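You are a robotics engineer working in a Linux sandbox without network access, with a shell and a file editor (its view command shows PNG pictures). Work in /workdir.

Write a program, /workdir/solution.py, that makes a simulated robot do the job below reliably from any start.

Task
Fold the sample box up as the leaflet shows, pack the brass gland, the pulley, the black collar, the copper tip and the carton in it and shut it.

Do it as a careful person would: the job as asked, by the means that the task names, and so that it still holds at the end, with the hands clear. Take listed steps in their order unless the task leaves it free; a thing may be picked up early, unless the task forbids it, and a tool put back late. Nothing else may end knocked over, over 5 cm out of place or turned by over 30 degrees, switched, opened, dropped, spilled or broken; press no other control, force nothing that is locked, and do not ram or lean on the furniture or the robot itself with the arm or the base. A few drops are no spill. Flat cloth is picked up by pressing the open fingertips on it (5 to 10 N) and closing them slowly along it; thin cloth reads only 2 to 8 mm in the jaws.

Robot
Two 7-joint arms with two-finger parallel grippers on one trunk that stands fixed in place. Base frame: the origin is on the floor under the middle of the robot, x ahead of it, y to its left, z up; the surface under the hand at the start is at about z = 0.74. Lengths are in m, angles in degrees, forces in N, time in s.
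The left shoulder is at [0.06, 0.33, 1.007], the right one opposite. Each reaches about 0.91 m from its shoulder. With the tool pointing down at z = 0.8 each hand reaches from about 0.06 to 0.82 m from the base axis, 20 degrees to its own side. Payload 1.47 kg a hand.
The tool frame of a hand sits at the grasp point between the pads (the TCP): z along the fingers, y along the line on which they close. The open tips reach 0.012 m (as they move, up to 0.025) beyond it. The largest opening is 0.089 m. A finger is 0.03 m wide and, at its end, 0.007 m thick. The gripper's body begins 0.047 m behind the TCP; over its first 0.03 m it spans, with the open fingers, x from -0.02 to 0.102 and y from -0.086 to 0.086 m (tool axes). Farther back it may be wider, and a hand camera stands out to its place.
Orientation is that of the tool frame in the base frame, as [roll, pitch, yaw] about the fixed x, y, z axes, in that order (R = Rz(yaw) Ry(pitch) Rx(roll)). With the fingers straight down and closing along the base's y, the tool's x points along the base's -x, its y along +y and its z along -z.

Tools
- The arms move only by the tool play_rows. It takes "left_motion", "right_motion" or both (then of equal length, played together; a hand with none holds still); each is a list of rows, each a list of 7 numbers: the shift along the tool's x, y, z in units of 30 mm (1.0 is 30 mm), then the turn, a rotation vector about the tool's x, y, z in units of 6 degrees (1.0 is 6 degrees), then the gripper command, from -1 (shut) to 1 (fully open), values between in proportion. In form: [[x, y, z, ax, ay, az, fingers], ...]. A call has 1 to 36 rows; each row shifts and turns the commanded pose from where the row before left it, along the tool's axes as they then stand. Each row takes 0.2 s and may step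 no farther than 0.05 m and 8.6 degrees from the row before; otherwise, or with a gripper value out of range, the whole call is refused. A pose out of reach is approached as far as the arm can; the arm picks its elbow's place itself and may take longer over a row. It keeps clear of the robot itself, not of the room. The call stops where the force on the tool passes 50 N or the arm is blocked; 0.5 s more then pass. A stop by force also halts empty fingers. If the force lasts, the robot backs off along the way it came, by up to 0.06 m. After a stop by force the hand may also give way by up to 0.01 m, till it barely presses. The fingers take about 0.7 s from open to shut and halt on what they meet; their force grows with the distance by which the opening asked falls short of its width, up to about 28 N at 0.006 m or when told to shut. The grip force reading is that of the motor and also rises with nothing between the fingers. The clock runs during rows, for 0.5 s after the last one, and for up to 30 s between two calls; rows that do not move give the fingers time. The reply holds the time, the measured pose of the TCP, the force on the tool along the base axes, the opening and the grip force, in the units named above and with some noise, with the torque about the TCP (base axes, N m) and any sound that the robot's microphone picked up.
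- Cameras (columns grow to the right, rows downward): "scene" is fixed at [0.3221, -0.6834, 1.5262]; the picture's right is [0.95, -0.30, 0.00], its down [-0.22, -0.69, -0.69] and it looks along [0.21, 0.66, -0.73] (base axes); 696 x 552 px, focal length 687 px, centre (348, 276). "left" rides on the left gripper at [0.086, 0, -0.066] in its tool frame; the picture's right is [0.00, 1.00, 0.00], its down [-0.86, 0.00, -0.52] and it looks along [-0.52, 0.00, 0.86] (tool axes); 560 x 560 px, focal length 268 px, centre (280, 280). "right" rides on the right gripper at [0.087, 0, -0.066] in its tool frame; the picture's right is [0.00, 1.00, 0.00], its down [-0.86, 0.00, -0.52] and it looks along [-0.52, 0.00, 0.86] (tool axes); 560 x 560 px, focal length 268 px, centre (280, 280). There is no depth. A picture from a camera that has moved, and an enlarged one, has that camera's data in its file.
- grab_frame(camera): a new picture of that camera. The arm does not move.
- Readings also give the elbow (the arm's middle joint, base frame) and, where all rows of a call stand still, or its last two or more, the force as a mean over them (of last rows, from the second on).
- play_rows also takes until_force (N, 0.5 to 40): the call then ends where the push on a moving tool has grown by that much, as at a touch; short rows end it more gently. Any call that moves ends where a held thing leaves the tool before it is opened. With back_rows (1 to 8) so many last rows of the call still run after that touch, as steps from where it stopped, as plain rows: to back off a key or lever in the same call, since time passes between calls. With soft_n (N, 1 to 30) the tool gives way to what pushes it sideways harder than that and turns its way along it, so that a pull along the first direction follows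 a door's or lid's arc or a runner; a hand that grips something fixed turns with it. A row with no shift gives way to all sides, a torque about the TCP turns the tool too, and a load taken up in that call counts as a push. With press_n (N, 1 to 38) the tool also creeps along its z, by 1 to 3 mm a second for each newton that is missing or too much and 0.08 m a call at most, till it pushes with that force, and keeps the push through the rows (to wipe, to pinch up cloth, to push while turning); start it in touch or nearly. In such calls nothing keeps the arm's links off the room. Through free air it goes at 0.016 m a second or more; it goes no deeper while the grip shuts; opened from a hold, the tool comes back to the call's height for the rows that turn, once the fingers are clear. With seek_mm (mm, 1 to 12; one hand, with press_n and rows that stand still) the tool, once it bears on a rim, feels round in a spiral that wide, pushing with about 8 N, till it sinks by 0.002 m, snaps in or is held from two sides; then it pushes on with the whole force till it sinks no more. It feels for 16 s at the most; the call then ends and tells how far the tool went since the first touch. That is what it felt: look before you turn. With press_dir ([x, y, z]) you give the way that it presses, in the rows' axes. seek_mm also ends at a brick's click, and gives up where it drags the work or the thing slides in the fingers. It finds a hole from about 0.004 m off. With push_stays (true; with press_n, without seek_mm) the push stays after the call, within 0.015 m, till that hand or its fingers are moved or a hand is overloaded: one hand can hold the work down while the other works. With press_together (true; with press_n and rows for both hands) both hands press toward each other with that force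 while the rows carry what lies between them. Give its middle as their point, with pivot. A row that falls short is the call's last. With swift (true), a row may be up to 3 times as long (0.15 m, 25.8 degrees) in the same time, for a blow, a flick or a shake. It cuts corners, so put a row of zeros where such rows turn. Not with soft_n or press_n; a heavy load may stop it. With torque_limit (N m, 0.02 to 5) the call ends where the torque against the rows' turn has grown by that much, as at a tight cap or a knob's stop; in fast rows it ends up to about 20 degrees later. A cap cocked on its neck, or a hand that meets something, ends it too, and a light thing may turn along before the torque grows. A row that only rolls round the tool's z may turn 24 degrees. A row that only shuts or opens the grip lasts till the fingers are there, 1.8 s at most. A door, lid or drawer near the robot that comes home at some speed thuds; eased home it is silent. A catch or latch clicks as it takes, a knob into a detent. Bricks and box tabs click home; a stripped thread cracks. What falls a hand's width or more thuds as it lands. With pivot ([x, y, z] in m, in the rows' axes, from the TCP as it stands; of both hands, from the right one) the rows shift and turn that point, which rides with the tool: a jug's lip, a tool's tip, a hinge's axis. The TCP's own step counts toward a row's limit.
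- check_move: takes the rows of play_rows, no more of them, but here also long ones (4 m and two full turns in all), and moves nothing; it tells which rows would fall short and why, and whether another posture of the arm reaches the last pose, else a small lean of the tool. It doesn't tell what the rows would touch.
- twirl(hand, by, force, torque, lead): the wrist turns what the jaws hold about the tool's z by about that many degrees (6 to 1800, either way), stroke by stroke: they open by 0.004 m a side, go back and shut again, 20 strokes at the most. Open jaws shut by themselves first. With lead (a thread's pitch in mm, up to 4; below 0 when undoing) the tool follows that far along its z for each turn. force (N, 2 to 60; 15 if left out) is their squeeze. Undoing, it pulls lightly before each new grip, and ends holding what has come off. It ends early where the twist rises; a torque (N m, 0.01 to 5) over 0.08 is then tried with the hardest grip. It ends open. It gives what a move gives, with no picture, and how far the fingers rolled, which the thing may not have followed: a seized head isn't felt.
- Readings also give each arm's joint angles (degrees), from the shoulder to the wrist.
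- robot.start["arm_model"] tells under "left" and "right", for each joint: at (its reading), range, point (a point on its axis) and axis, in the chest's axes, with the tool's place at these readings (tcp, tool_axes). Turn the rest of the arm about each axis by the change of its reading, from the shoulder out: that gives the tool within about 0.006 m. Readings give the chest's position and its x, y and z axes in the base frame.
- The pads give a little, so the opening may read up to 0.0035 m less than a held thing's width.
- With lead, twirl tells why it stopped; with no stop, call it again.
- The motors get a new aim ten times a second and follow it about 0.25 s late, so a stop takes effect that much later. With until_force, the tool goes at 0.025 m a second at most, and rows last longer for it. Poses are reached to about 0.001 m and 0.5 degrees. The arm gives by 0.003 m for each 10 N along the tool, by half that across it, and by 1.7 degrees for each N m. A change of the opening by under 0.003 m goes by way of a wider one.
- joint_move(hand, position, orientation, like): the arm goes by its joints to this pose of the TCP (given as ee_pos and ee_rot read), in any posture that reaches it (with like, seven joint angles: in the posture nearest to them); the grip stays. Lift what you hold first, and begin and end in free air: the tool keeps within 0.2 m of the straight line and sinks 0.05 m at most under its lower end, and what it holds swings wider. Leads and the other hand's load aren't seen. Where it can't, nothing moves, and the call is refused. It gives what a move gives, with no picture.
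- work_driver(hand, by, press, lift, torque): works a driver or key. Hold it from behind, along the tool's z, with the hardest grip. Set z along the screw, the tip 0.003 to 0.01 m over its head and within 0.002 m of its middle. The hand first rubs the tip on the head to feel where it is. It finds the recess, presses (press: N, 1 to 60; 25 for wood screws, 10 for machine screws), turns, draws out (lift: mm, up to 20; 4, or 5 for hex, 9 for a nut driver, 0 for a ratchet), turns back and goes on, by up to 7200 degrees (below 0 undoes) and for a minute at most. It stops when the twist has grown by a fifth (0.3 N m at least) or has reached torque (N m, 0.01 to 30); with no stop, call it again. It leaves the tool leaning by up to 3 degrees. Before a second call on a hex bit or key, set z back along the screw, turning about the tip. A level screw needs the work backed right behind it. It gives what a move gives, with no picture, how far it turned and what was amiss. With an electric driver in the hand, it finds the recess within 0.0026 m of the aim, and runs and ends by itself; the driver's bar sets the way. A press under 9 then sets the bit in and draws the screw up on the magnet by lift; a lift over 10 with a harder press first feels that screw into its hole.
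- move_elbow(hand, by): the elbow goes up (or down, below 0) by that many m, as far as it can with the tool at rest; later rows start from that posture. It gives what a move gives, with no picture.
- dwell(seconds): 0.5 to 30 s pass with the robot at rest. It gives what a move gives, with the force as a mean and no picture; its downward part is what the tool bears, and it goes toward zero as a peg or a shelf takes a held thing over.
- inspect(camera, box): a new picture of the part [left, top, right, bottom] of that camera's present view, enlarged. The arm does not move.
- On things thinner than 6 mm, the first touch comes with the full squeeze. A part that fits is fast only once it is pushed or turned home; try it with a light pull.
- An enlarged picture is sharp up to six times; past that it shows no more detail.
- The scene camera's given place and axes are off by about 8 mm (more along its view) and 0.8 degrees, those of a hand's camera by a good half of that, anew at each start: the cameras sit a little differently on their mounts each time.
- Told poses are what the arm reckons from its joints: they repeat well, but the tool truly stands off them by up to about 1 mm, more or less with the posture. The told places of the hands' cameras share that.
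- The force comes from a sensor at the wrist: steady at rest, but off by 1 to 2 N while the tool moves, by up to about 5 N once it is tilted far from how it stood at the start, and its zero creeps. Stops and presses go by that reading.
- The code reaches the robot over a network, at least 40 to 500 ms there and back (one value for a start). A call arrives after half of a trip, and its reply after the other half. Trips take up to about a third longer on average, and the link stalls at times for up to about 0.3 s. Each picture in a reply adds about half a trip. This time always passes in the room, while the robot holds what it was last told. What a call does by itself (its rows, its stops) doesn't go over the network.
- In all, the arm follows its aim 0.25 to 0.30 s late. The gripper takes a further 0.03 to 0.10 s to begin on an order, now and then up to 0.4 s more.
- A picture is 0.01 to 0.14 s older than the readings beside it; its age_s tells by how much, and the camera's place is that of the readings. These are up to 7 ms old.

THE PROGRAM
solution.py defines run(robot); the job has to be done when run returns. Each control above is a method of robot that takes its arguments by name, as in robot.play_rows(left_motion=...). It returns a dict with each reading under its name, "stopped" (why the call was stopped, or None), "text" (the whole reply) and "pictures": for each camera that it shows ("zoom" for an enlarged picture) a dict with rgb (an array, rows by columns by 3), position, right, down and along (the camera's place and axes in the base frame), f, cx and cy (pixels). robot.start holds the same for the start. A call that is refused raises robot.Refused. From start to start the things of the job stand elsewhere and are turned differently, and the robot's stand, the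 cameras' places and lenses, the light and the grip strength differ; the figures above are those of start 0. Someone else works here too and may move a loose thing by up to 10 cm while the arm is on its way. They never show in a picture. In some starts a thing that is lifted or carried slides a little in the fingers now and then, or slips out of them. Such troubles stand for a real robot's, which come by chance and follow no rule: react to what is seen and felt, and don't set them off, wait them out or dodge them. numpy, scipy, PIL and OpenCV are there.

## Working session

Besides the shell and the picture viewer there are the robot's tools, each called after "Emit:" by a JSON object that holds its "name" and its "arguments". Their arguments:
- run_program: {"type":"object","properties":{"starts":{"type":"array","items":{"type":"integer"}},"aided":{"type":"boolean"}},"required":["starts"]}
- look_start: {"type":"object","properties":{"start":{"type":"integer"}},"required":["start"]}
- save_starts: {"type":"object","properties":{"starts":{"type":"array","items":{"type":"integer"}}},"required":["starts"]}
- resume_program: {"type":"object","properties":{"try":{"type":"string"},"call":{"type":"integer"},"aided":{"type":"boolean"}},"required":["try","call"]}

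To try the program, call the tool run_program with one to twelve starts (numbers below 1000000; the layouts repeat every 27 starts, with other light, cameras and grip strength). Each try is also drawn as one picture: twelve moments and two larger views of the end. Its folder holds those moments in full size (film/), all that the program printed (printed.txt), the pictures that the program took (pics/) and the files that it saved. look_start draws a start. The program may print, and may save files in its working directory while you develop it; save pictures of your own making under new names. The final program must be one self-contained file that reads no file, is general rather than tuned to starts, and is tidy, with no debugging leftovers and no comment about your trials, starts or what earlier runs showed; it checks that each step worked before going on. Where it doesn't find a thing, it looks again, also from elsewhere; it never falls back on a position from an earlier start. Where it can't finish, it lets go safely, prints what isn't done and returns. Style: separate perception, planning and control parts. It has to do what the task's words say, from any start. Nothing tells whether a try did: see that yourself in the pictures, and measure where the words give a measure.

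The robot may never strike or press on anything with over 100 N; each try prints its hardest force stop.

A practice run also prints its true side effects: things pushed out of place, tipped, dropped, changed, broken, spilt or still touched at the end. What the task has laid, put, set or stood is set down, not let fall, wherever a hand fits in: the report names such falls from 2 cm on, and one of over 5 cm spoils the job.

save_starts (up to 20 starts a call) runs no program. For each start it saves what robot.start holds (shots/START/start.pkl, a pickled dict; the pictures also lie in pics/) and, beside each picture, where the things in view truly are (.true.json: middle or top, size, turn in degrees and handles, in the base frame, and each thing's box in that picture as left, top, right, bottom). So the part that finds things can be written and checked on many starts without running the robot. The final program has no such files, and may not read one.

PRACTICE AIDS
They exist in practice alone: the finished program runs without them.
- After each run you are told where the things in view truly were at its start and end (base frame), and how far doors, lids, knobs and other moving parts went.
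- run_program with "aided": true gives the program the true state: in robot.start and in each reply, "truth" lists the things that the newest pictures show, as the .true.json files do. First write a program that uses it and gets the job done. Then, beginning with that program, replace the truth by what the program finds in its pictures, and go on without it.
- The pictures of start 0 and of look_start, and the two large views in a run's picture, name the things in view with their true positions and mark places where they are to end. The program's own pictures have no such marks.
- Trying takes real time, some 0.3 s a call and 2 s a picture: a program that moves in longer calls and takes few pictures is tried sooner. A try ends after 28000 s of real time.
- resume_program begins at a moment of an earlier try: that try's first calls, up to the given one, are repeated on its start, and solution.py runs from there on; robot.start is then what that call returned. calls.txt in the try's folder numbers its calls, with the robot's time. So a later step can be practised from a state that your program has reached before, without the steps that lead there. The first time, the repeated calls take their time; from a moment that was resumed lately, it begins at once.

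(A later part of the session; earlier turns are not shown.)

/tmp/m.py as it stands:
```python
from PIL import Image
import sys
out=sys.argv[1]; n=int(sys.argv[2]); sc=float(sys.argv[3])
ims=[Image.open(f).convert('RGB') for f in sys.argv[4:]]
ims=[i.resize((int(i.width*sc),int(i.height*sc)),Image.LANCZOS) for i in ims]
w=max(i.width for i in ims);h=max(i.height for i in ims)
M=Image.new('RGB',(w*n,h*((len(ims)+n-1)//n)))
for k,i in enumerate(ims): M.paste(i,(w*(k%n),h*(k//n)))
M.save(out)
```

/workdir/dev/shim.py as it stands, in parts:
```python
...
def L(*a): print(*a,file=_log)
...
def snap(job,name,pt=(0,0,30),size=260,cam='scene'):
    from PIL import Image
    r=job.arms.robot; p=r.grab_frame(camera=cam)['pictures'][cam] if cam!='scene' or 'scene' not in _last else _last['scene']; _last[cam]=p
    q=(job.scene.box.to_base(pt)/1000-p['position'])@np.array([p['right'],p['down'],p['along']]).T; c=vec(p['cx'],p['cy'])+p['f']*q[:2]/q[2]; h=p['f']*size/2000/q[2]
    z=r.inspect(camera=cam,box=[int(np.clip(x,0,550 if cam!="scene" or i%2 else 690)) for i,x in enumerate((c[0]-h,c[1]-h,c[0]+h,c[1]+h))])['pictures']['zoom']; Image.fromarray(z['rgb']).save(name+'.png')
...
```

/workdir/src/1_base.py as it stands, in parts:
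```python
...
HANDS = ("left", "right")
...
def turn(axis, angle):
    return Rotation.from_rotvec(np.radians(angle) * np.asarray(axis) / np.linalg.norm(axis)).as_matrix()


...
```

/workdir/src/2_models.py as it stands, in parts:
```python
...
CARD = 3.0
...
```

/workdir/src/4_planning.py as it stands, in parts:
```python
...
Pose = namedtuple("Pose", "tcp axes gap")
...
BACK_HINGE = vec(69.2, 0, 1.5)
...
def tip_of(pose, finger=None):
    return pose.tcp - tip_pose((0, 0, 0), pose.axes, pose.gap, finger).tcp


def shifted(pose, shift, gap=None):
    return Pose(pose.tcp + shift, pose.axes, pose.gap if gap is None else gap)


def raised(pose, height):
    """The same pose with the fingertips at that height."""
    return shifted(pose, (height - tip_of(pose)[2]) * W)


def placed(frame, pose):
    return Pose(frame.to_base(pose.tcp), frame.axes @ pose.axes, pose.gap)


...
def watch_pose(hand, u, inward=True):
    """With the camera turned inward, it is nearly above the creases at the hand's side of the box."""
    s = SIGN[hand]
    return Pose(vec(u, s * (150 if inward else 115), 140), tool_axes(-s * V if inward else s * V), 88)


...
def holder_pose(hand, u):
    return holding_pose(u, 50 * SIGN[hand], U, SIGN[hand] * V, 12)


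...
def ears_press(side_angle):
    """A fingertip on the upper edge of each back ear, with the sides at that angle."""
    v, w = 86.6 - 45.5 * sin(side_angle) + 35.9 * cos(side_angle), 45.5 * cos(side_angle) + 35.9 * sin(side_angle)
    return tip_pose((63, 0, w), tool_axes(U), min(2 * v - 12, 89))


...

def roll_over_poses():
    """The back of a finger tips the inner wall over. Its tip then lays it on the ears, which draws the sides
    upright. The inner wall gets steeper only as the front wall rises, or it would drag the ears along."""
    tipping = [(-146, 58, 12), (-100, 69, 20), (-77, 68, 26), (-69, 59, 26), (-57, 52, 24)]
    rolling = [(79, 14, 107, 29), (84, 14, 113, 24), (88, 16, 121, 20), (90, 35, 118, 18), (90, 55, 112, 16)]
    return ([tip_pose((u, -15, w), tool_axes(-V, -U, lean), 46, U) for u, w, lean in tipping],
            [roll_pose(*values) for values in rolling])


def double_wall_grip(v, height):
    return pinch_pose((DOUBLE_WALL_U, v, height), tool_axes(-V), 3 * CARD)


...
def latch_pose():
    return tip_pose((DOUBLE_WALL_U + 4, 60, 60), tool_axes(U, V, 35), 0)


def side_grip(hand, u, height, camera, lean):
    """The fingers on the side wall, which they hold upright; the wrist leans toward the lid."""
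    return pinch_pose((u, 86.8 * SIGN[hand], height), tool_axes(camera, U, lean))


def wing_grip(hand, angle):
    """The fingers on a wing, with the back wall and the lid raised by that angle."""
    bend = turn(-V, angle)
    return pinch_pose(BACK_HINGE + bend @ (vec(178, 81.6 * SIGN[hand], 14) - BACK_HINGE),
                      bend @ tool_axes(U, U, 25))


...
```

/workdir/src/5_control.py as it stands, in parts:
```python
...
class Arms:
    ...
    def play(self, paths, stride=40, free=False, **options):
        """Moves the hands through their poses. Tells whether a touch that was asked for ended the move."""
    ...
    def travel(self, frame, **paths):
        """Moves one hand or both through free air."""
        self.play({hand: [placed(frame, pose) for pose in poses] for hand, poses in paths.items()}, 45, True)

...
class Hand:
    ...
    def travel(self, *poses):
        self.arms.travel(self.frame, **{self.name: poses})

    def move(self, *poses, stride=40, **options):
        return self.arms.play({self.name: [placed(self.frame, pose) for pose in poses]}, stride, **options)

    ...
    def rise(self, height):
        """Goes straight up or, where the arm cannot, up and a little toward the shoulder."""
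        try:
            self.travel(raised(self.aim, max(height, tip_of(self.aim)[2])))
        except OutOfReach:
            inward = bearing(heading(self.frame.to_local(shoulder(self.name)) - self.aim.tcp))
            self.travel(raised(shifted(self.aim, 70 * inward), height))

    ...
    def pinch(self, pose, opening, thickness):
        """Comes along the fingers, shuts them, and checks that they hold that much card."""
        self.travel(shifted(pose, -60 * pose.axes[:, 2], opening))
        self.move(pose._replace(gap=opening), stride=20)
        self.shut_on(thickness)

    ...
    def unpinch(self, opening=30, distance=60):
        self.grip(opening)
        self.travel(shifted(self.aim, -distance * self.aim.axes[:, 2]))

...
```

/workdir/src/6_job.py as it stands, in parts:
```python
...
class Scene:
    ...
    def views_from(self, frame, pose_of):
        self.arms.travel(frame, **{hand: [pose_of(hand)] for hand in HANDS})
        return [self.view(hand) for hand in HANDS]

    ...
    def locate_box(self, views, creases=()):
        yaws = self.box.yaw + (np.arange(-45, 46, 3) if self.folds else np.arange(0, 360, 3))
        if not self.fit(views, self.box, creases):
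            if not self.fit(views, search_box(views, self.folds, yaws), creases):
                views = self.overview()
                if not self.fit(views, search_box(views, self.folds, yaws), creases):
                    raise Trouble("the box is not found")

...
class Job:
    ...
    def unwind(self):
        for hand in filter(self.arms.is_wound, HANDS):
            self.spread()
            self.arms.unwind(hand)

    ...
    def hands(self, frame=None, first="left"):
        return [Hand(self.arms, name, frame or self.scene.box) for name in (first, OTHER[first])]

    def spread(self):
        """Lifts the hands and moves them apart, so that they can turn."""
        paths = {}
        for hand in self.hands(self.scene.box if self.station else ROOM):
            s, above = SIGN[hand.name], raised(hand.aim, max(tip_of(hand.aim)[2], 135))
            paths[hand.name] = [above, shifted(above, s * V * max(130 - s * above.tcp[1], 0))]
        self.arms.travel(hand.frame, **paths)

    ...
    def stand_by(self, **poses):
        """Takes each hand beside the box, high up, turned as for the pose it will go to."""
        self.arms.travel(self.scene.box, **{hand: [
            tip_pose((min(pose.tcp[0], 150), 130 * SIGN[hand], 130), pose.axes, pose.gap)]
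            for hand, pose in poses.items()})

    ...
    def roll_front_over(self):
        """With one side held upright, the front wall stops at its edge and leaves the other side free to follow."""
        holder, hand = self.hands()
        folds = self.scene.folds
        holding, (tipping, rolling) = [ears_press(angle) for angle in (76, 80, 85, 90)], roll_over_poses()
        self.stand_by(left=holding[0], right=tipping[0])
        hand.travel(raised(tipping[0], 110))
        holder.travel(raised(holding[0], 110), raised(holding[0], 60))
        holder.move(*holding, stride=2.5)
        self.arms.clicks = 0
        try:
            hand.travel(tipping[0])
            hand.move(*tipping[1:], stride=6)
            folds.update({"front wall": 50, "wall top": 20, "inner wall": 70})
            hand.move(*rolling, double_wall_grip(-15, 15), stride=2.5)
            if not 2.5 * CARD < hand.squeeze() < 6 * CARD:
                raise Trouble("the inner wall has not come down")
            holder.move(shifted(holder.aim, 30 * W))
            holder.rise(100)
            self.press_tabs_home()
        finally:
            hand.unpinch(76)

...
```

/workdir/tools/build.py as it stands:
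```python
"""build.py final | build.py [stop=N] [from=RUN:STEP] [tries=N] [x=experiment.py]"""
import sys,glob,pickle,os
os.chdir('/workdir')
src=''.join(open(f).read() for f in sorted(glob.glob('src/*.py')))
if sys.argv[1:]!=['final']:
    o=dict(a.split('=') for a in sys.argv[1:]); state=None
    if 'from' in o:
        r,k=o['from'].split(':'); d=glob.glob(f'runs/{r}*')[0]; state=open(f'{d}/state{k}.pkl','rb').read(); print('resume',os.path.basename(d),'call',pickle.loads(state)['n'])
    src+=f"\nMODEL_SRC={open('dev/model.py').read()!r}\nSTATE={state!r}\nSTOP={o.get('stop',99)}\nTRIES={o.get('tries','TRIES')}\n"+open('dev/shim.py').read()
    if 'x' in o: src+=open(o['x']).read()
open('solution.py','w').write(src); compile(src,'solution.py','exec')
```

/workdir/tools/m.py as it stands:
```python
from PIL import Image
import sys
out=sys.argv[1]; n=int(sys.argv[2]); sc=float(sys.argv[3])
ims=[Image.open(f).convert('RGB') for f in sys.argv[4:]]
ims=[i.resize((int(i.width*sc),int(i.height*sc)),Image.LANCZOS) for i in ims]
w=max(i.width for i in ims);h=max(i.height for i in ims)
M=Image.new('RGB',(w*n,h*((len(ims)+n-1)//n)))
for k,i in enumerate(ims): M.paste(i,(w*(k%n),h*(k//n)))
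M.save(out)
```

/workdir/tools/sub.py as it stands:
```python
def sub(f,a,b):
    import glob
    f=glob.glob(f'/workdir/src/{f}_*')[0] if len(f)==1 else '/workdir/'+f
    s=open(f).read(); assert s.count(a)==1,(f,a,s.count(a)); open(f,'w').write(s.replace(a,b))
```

```bash
cd /workdir && cat > /tmp/e.py <<'EOF'
exec(open('/workdir/tools/sub.py').read())
sub('4','''def roll_over_poses():
    """The back of a finger tips the inner wall over. Its tip then lays it on the ears, which draws the sides
    upright. The inner wall gets steeper only as the front wall rises, or it would drag the ears along."""
    tipping = [(-146, 58, 12), (-100, 69, 20), (-77, 68, 26), (-69, 59, 26), (-57, 52, 24)]''','''def roll_over_poses(hanging_low):
    """The back of a finger tips the inner wall over, and its tip draws both walls on. The inner wall gets steeper
    only as the front wall rises: lying on the ears, it would drag them along."""
    landing = (-71, 52, 26) if hanging_low else (-64, 63, 26)
    tipping = [(-146, 58, 12), (-100, 69, 20), (-77, 68, 26), landing, (-55, 51, 24)]''')
sub('6','''        """With one side held upright, the front wall stops at its edge and leaves the other side free to follow."""
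        holder, hand = self.hands()
        folds = self.scene.folds
        holding, (tipping, rolling) = [ears_press(angle) for angle in (76, 80, 85, 90)], roll_over_poses()
''','''        """One hand holds both sides upright, the other rolls the front wall over their ears."""
        holder, hand = self.hands()
        folds, holding = self.scene.folds, [ears_press(angle) for angle in (76, 80, 85, 90)]
        tipping, rolling = roll_over_poses(hanging_low=folds["wall top"] > 15)
''')
sub('6','"wall top": 20, "inner wall": 70','"wall top": 30, "inner wall": 76')
sub('6','''            holder.rise(100)
''','''            holder.travel(raised(holder.aim, 85), shifted(raised(latch_pose(), 85), (90, 50, 0)))
''')
sub('6','double_wall_grip(-15, 15), stride=2.5','double_wall_grip(-15, 16), stride=2.5')
sub('4','''def wing_grip(hand, angle):''','''def tipping_grip(hand, angle):
    """The fingers on a side wall, with the tray tipped by that angle toward the lid."""
    grip, bend = side_grip(hand, 30, 28, U, -42), turn(V, angle)
    return Pose(BACK_HINGE + bend @ (grip.tcp - BACK_HINGE), bend @ grip.axes, 0)


def lid_press(pose, angle):
    """A pose on the lid, moved along the arc of its far fingertip edge till the lid stands at that angle."""
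    far = tip_of(pose) * (1, 0, 0) + 15 * U - BACK_HINGE * U
    return shifted(pose, turn(-V, angle) @ far - far)


def wing_grip(hand, angle):''')
EOF
python3 /tmp/e.py; cat > dev/x6.py <<'EOF'
def experiment(job):
    sc=job.scene; a=job.arms; job.unwind()
    job.spread(); fr=sc.box
    grips={h:tipping_grip(h,0) for h in HANDS}
    job.stand_by(**grips)
    for H in job.hands(): H.pinch(grips[H.name],30,CARD)
    for seg in ([15,30],[45,60],[75,90],[95],[70,40],[20,0]):
        a.play({h:[placed(fr,tipping_grip(h,x)) for x in seg] for h in HANDS},8)
    for H in job.hands(): H.unpinch()
    job.station=job.station._replace(watch_u=110)
    sc.folds['back wall']=31; sc.springy.add('back wall')
    for inward in (True,False):
        job.spread(); sc.locate_box(sc.views_from(sc.box,lambda h:watch_pose(h,110,inward)),['back wall'])
    L('## see-saw')
    H=job.hands()[1]; p=holder_pose('right',190)
    job.stand_by(right=p); H.travel(raised(lid_press(p,42),150),lid_press(p,42))
    for x in (30,20,10,0): H.move(lid_press(p,x),stride=10)
    snap(job,'s0',(90,0,30),420)
    for x in (10,20,30,42): H.move(lid_press(p,x),stride=10)
    a.robot.dwell(seconds=3); H.rise(150)
    snap(job,'s1',(90,0,30),420)
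EOF
python3 tools/build.py from=083_start13:9 x=dev/x6.py
```

```text
resume 083_start13 call 260
```

Emit:
{"name": "resume_program", "arguments": {"try": "083_start13", "call": 260, "aided": true}}

```text
start 13: the program crashed; ended at 590 s after 23 calls; force stops 0; side effects: none; picture: runs/084_start13/film.png
truly, at the start (base frame, m): sample box middle [0.599, -0.067, 0.741], turned -73.0 degrees; brass gland middle [0.643, 0.357, 0.753], turned -108.0 degrees; sample box inside top [0.601, -0.067, 0.743], turned -73.0 degrees; pulley middle [0.499, 0.159, 0.75], turned 112.0 degrees; black collar middle [0.394, 0.138, 0.749], turned -75.0 degrees; copper tip middle [0.647, -0.228, 0.755], turned -119.0 degrees; carton middle [0.46, -0.284, 0.751], turned 92.0 degrees; sample box inner wall middle [0.462, -0.109, 0.741], turned to 0.0 degrees (shut 90.0, open 0.0); sample box wall top middle [0.486, -0.101, 0.741], turned to -0.0 degrees (shut 90.0, open 0.0); sample box right front ear middle [0.54, -0.199, 0.741], turned to -0.0 degrees (shut 90.0, open 0.0); sample box front wall middle [0.511, -0.094, 0.741], turned to -0.0 degrees (shut 90.0, open 0.0); sample box left front ear middle [0.477, 0.01, 0.741], turned to -0.0 degrees (shut 90.0, open 0.0); sample box left side middle [0.567, 0.037, 0.741], turned to 0.0 degrees (shut 90.0, open 0.0); sample box right side middle [0.631, -0.172, 0.741], turned to 0.0 degrees (shut 90.0, open 0.0); sample box left back ear middle [0.655, 0.063, 0.741], turned to 0.0 degrees (shut 90.0, open 0.0); sample box right back ear middle [0.718, -0.145, 0.741], turned to 0.0 degrees (shut 90.0, open 0.0)
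truly, at the end (base frame, m): sample box middle [0.39, 0.01, 0.741], turned -90.0 degrees; brass gland middle [0.643, 0.357, 0.753], turned -108.0 degrees; sample box inside top [0.391, 0.01, 0.743], turned -90.0 degrees; pulley middle [0.583, 0.237, 0.75], turned 106.0 degrees; black collar middle [0.393, 0.237, 0.749], turned -75.0 degrees; copper tip middle [0.647, -0.228, 0.755], turned -119.0 degrees; carton middle [0.46, -0.284, 0.751], turned 92.0 degrees; sample box right side middle [0.39, -0.077, 0.764], turned to 89.7 degrees (shut 90.0, open 0.0); sample box left side middle [0.39, 0.096, 0.764], turned to 89.9 degrees (shut 90.0, open 0.0); sample box right front ear middle [0.324, -0.048, 0.764], turned to 89.6 degrees (shut 90.0, open 0.0); sample box wall top middle [0.324, 0.01, 0.787], turned to 86.5 degrees (shut 90.0, open 0.0); sample box left front ear middle [0.324, 0.068, 0.764], turned to 89.6 degrees (shut 90.0, open 0.0); sample box right back ear middle [0.454, -0.051, 0.764], turned to 93.9 degrees (shut 90.0, open 0.0); sample box inner wall middle [0.327, 0.01, 0.765], turned to 92.5 degrees (shut 90.0, open 0.0); sample box front wall middle [0.32, 0.01, 0.764], turned to 89.4 degrees (shut 90.0, open 0.0); sample box left back ear middle [0.454, 0.071, 0.764], turned to 93.8 degrees (shut 90.0, open 0.0)
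truly, parts that move: sample box inner wall turns from 90 (shut) to 0 (open) degrees: 0 at the start, 0 to 137.9 on the way, 92.5 at the end; sample box wall top turns from 90 (shut) to 0 (open) degrees: -0 at the start, -0 to 88.9 on the way, 86.5 at the end; sample box right front ear turns from 90 (shut) to 0 (open) degrees: -0 at the start, -0 to 94.9 on the way, 89.6 at the end; sample box front wall turns from 90 (shut) to 0 (open) degrees: -0 at the start, -0 to 90.7 on the way, 89.4 at the end; sample box left front ear turns from 90 (shut) to 0 (open) degrees: -0 at the start, -0 to 96.8 on the way, 89.6 at the end; sample box left side turns from 90 (shut) to 0 (open) degrees: 0 at the start, 0 to 92 on the way, 89.9 at the end; sample box right side turns from 90 (shut) to 0 (open) degrees: 0 at the start, 0 to 91.7 on the way, 89.7 at the end; sample box left back ear turns from 90 (shut) to 0 (open) degrees: 0 at the start, 0 to 101.8 on the way, 93.8 at the end
Traceback (most recent call last):
  File "solution.py", line 1953, in run
    if 'experiment' in globals(): return experiment(job)
                                         ~~~~~~~~~~^^^^^
  File "solution.py", line 1983, in experiment
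    job.spread(); sc.locate_box(sc.views_from(sc.box,lambda h:watch_pose(h,110,inward)),['back wall'])
    ~~~~~~~~~~^^
  File "solution.py", line 1482, in spread
    self.arms.travel(hand.frame, **paths)
    ~~~~~~~~~~~~~~~~^^^^^^^^^^^^^^^^^^^^^
  File "solution.py", line 1157, in travel
    self.play({hand: [placed(frame, pose) for pose in poses] for hand, poses in paths.items()}, 45, True)
    ~~~~~~~~~^^^^^^^^^^^^^^^^^^^^^^^^^^^^^^^^^^^^^^^^^^^^^^^^^^^^^^^^^^^^^^^^^^^^^^^^^^^^^^^^^^^^^^^^^^^^
  File "solution.py", line 1105, in play
    self.check_reach({hand: way[-1] for hand, way in batch.items()})
    ~~~~~~~~~~~~~~~~^^^^^^^^^^^^^^^^^^^^^^^^^^^^^^^^^^^^^^^^^^^^^^^^
  File "solution.py", line 1127, in check_reach
    raise OutOfReach(f"the {short[1]} hand does not reach a pose")
<run_path>.OutOfReach: the right hand does not reach a pose
```

```bash
cd /workdir && cut -c1-190 runs/084*/log.txt | sed 's/  */ /g'; python3 tools/m.py /tmp/a.png 2 0.8 runs/084_start13/s0.png runs/084_start13/s1.png
```

```text
261 543s L(109,150,135)g87.6 R(110,-149,135)g85.6 J[129,-44,-93,119,-49,68,-32] lbe=88 rbe=95 ls=91 rs=91 lfe=90 box(-1,1;0.2) 
262 547s R(131,-310,318)g59.6 wt=87 box(-1,1;0.2) 
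263 549s move_elbow right [85.6, -15.0, -72.7, 101.9, -14.5, 82.9, 15.4] 
264 552s joint_move right [9.0, -3.4, -5.3, 102.4, -0.1, 81.1, 3.9] 
265 553s L(109,151,135)g87.6 R(131,-310,318)g59.6 J[9,-4,-5,102,0,81,4] box(-1,1;0.2) 
266 559s L(14,130,130)g0.0 R(13,-131,130)g0.0 J[-12,-35,57,168,-17,2,64] rfe=90 iw=92 fw=89 box(-1,1;0.2) 
267 561s L(-10,86,73)g30.4 J[12,-10,32,158,-93,23,132] box(-1,1;0.2) 
268 563s L(30,87,28)g30.4 box(-1,1;0.2) 
269 564s L(30,87,28)g2.8 box(-1,1;0.2) 
270 566s R(-10,-87,72)g30.0 box(-1,1;0.1) 
271 567s R(30,-87,28)g30.0 J[-56,-44,106,158,-16,-15,80] box(-1,1;0.1) 
272 569s R(30,-86,28)g3.2 rs=89 box(-1,1;0.1 tilt1) 
273 571s L(49,87,46)g2.8 F(1,-1,2) R(49,-87,44)g3.2 J[-100,-10,136,142,-2,21,40] bw=27 box(9,-0;0.2 tilt29) 
274 574s L(72,87,49)g3.2 F(-1,-0,2) R(72,-86,49)g3.2 bw=58 box(34,1;0.2 tilt59) 
275 576s L(96,87,41)g2.8 F(-2,-0,1) R(96,-87,42)g2.8 F(0,1,4) bw=88 box(69,0;0.1 tilt89) 
276 577s L(99,87,39)g2.8 F(-2,1,2) R(100,-86,41)g2.8 F(1,2,7) lbe=95 bw=91 box(76,0;0.2 tilt94) 
277 580s L(56,87,47)g3.2 F(1,-1,-2) R(55,-87,47)g2.8 F(-2,1,2) bw=38 box(15,-0;0.4 tilt39) 
278 582s L(31,86,29)g3.2 R(29,-87,29)g2.8 bw=35 box(-1,-0;0.4 tilt1) 
279 584s L(30,87,28)g30.0 box(-1,-0;0.2 tilt1) 
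280 586s L(-10,87,73)g30.0 box(-1,-0;0.2 tilt1) 
281 587s R(29,-87,28)g30.0 box(-1,-0;0.2) 
282 588s R(-10,-87,72)g30.0 J[-31,-43,104,159,60,0,21] box(-1,-0;0.2) 
283 590s L(-10,130,136)g30.0 R(-10,-96,135)g30.0 box(-1,-0;0.2) right hand out of reach, approached as far as the arm can: row 3 (row 3: the arm would meet the robot's body; short by 0.0Traceback (most recent call last):
  File "/workdir/tools/m.py", line 4, in <module>
    ims=[Image.open(f).convert('RGB') for f in sys.argv[4:]]
         ~~~~~~~~~~^^^
    fp = builtins.open(filename, "rb")
FileNotFoundError: [Errno 2] No such file or directory: 'runs/084_start13/s0.png'
```

View /tmp/a.png

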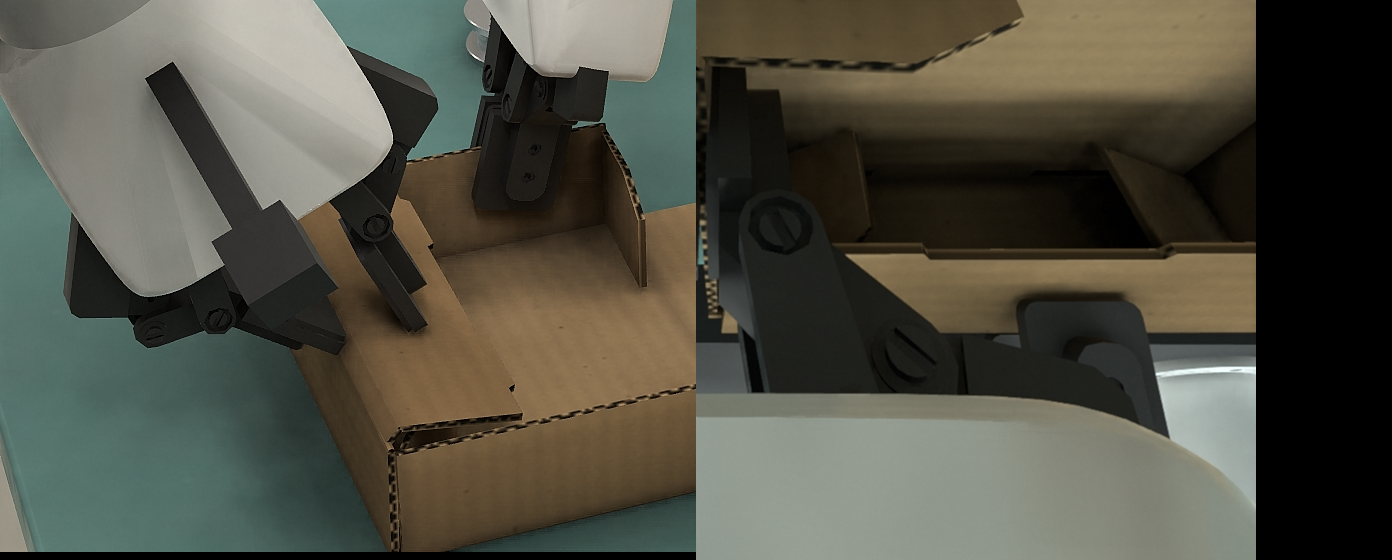

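```bash
cd /workdir && rm /tmp/a.png; cat > /tmp/e.py <<'EOF'
exec(open('/workdir/tools/sub.py').read())
sub('4','side_grip(hand, 30, 28, U, -42)','side_grip(hand, 32, 24, -U, -28)')
EOF
python3 /tmp/e.py; sed -i "s/grips={h:tipping_grip(h,0) for h in HANDS}/grips={'left':tipping_grip('left',0)}/; s/for H in job.hands(): H.pinch/for H in job.hands()[:1]: H.pinch/; s/for x in seg\] for h in HANDS},8)/for x in seg] for h in grips},8)/; s/for H in job.hands(): H.unpinch/for H in job.hands()[:1]: H.unpinch/; s/\[95\],//" dev/x6.py; python3 tools/build.py from=083_start13:9 x=dev/x6.py
```

```text
resume 083_start13 call 260
```

Emit:
{"name": "resume_program", "arguments": {"try": "083_start13", "call": 260, "aided": true}}

```text
start 13: the program ran to its end; ended at 620 s after 39 calls; force stops 0; side effects: none; picture: runs/085_start13/film.png
truly, at the start (base frame, m): sample box middle [0.599, -0.067, 0.741], turned -73.0 degrees; brass gland middle [0.643, 0.357, 0.753], turned -108.0 degrees; sample box inside top [0.601, -0.067, 0.743], turned -73.0 degrees; pulley middle [0.499, 0.159, 0.75], turned 112.0 degrees; black collar middle [0.394, 0.138, 0.749], turned -75.0 degrees; copper tip middle [0.647, -0.228, 0.755], turned -119.0 degrees; carton middle [0.46, -0.284, 0.751], turned 92.0 degrees; sample box inner wall middle [0.462, -0.109, 0.741], turned to 0.0 degrees (shut 90.0, open 0.0); sample box wall top middle [0.486, -0.101, 0.741], turned to -0.0 degrees (shut 90.0, open 0.0); sample box right front ear middle [0.54, -0.199, 0.741], turned to -0.0 degrees (shut 90.0, open 0.0); sample box front wall middle [0.511, -0.094, 0.741], turned to -0.0 degrees (shut 90.0, open 0.0); sample box left front ear middle [0.477, 0.01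, 0.741], turned to -0.0 degrees (shut 90.0, open 0.0); sample box left side middle [0.567, 0.037, 0.741], turned to 0.0 degrees (shut 90.0, open 0.0); sample box right side middle [0.631, -0.172, 0.741], turned to 0.0 degrees (shut 90.0, open 0.0); sample box left back ear middle [0.655, 0.063, 0.741], turned to 0.0 degrees (shut 90.0, open 0.0); sample box right back ear middle [0.718, -0.145, 0.741], turned to 0.0 degrees (shut 90.0, open 0.0)
truly, at the end (base frame, m): sample box middle [0.393, 0.011, 0.741], turned -90.0 degrees; brass gland middle [0.643, 0.357, 0.753], turned -108.0 degrees; sample box inside top [0.395, 0.011, 0.743], turned -90.0 degrees; pulley middle [0.583, 0.237, 0.75], turned 106.0 degrees; black collar middle [0.393, 0.237, 0.749], turned -75.0 degrees; copper tip middle [0.647, -0.228, 0.755], turned -119.0 degrees; carton middle [0.46, -0.284, 0.751], turned 92.0 degrees; sample box left lid wing middle [0.56, 0.109, 0.797], turned to 0.9 degrees (shut 90.0, open 0.0); sample box lid flap middle [0.628, 0.01, 0.836], turned to 0.1 degrees (shut 90.0, open 0.0); sample box right lid wing middle [0.559, -0.089, 0.797], turned to 0.0 degrees (shut 90.0, open 0.0); sample box lid middle [0.557, 0.01, 0.795], turned to -0.5 degrees (shut 90.0, open 0.0); sample box left back ear middle [0.459, 0.071, 0.764], turned to 89.4 degrees (shut 90.0, open 0.0); sample box left side middle [0.393, 0.097, 0.764], turned to 90.8 degrees (shut 90.0, open 0.0); sample box back wall middle [0.482, 0.01, 0.753], turned to 29.8 degrees (shut 90.0, open 0.0); sample box right back ear middle [0.457, -0.05, 0.764], turned to 93.7 degrees (shut 90.0, open 0.0); sample box right side middle [0.393, -0.076, 0.764], turned to 90.9 degrees (shut 90.0, open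 0.0)
truly, parts that move: sample box inner wall turns from 90 (shut) to 0 (open) degrees: 0 at the start, 0 to 92.4 on the way, 92.4 at the end; sample box wall top turns from 90 (shut) to 0 (open) degrees: -0 at the start, -0 to 86.7 on the way, 86.7 at the end; sample box right front ear turns from 90 (shut) to 0 (open) degrees: -0 at the start, -0 to 89.6 on the way, 89.6 at the end; sample box front wall turns from 90 (shut) to 0 (open) degrees: -0 at the start, -0 to 89.4 on the way, 89.4 at the end; sample box left front ear turns from 90 (shut) to 0 (open) degrees: -0 at the start, -0 to 89.6 on the way, 89.6 at the end; sample box left side turns from 90 (shut) to 0 (open) degrees: 0 at the start, 0 to 91 on the way, 90.8 at the end; sample box right side turns from 90 (shut) to 0 (open) degrees: 0 at the start, 0 to 90.9 on the way, 90.9 at the end; sample box left back ear turns from 90 (shut) to 0 (open) degrees: 0 at the start, 0 to 89.4 on the way, 89.4 at the end
```

```bash
cd /workdir && cut -c1-190 runs/085*/log.txt | sed 's/  */ /g' | tail -n +6; python3 tools/m.py /tmp/a.png 2 0.8 runs/085_start13/s0.png runs/085_start13/s1.png
```

```text
266 557s L(20,131,131)g0.0 iw=92 fw=89 box(-1,1;0.2) 
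267 559s L(3,86,77)g30.0 J[-14,-14,52,158,-38,11,-104] rfe=90 box(-1,1;0.2) 
268 560s L(32,87,24)g30.0 J[-76,-19,109,152,-52,-1,-91] box(-1,1;0.2) 
269 562s L(32,87,24)g2.8 box(-1,-0;0.2 tilt1) 
 MOVED sample box [10. 0. 36.] tilt 29
270 564s L(49,86,41)g2.8 F(-1,2,3) J[-120,-13,151,132,12,38,-158] bw=27 box(9,-0;0.2 tilt29) 
 MOVED sample box [25. -1. 27.] tilt 60
271 566s L(70,85,46)g2.8 F(-2,0,3) J[-138,-38,157,93,25,84,-171] bw=57 l=3 box(34,-1;0.2 tilt60) 
 MOVED sample box [31. 1. 7.] tilt 86
272 569s L(89,86,41)g2.8 F(-1,-0,3) bw=84 box(65,0;0.2 tilt86) left hand out of reach, approached as far as the arm can: row 6 (row 6: the arm is stretched; short by 0.005 m and 4.0 degre
 MOVED sample box [-49. 1. -29.] tilt 36
273 571s L(55,88,40)g2.8 bw=36 box(16,1;0.2 tilt36) 
 MOVED sample box [-14. -1. -39.] tilt 1
274 574s L(35,87,25)g3.2 F(1,1,5) J[-67,-26,110,157,-5,-9,-125] bw=31 box(2,-0;0.0 tilt1) 
275 576s L(35,87,25)g30.0 box(2,1;0.0) 
276 577s L(3,87,73)g30.0 J[-28,-25,77,163,-1,2,-128] box(2,1;0.0) 
277 579s L(0,130,135)g30.0 J[0,-34,43,167,7,15,-144] R(131,-310,318)g59.6 box(2,1;0.0) 
278 583s L(111,151,131)g87.6 R(111,-150,128)g87.6 l=0 box(2,1;0.2) 
 FIT True n258 a0.80 [393.5 9.9 -0.4] {'back wall': 30} box(-1,1;0.4)
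281 587s L(108,151,135)g87.6 R(109,-150,135)g87.6 box(-1,1;0.4) 
282 592s L(110,115,128)g87.6 R(109,-115,128)g87.6 box(-1,1;0.4) 
 FIT True n382 a0.57 [394. 10.3 -0.1] {'back wall': 30} box(-1,1;0.1)
## see-saw
285 598s R(150,-130,130)g0.0 box(-1,1;0.1) 
286 600s R(155,-50,98)g0.0 box(-1,1;0.1) 
287 602s R(172,-50,75)g0.0 box(-1,1;0.1) 
288 603s R(182,-50,54)g0.0 box(-0,1;0.1 tilt9) 
289 605s R(189,-50,30)g0.0 box(3,1;0.1 tilt19) 
290 606s R(190,-50,7)g0.0 box(9,1;-0.0 tilt29) 
293 609s R(188,-50,30)g0.0 box(3,1;0.1 tilt18) 
294 611s R(182,-49,54)g0.0 box(-0,1;0.1 tilt8) 
295 612s R(172,-50,75)g0.0 box(-1,1;0.1) 
296 614s R(155,-50,98)g0.0 box(-1,1;0.1) 
298 619s R(156,-50,150)g0.0 box(-1,1;0.1) 
```

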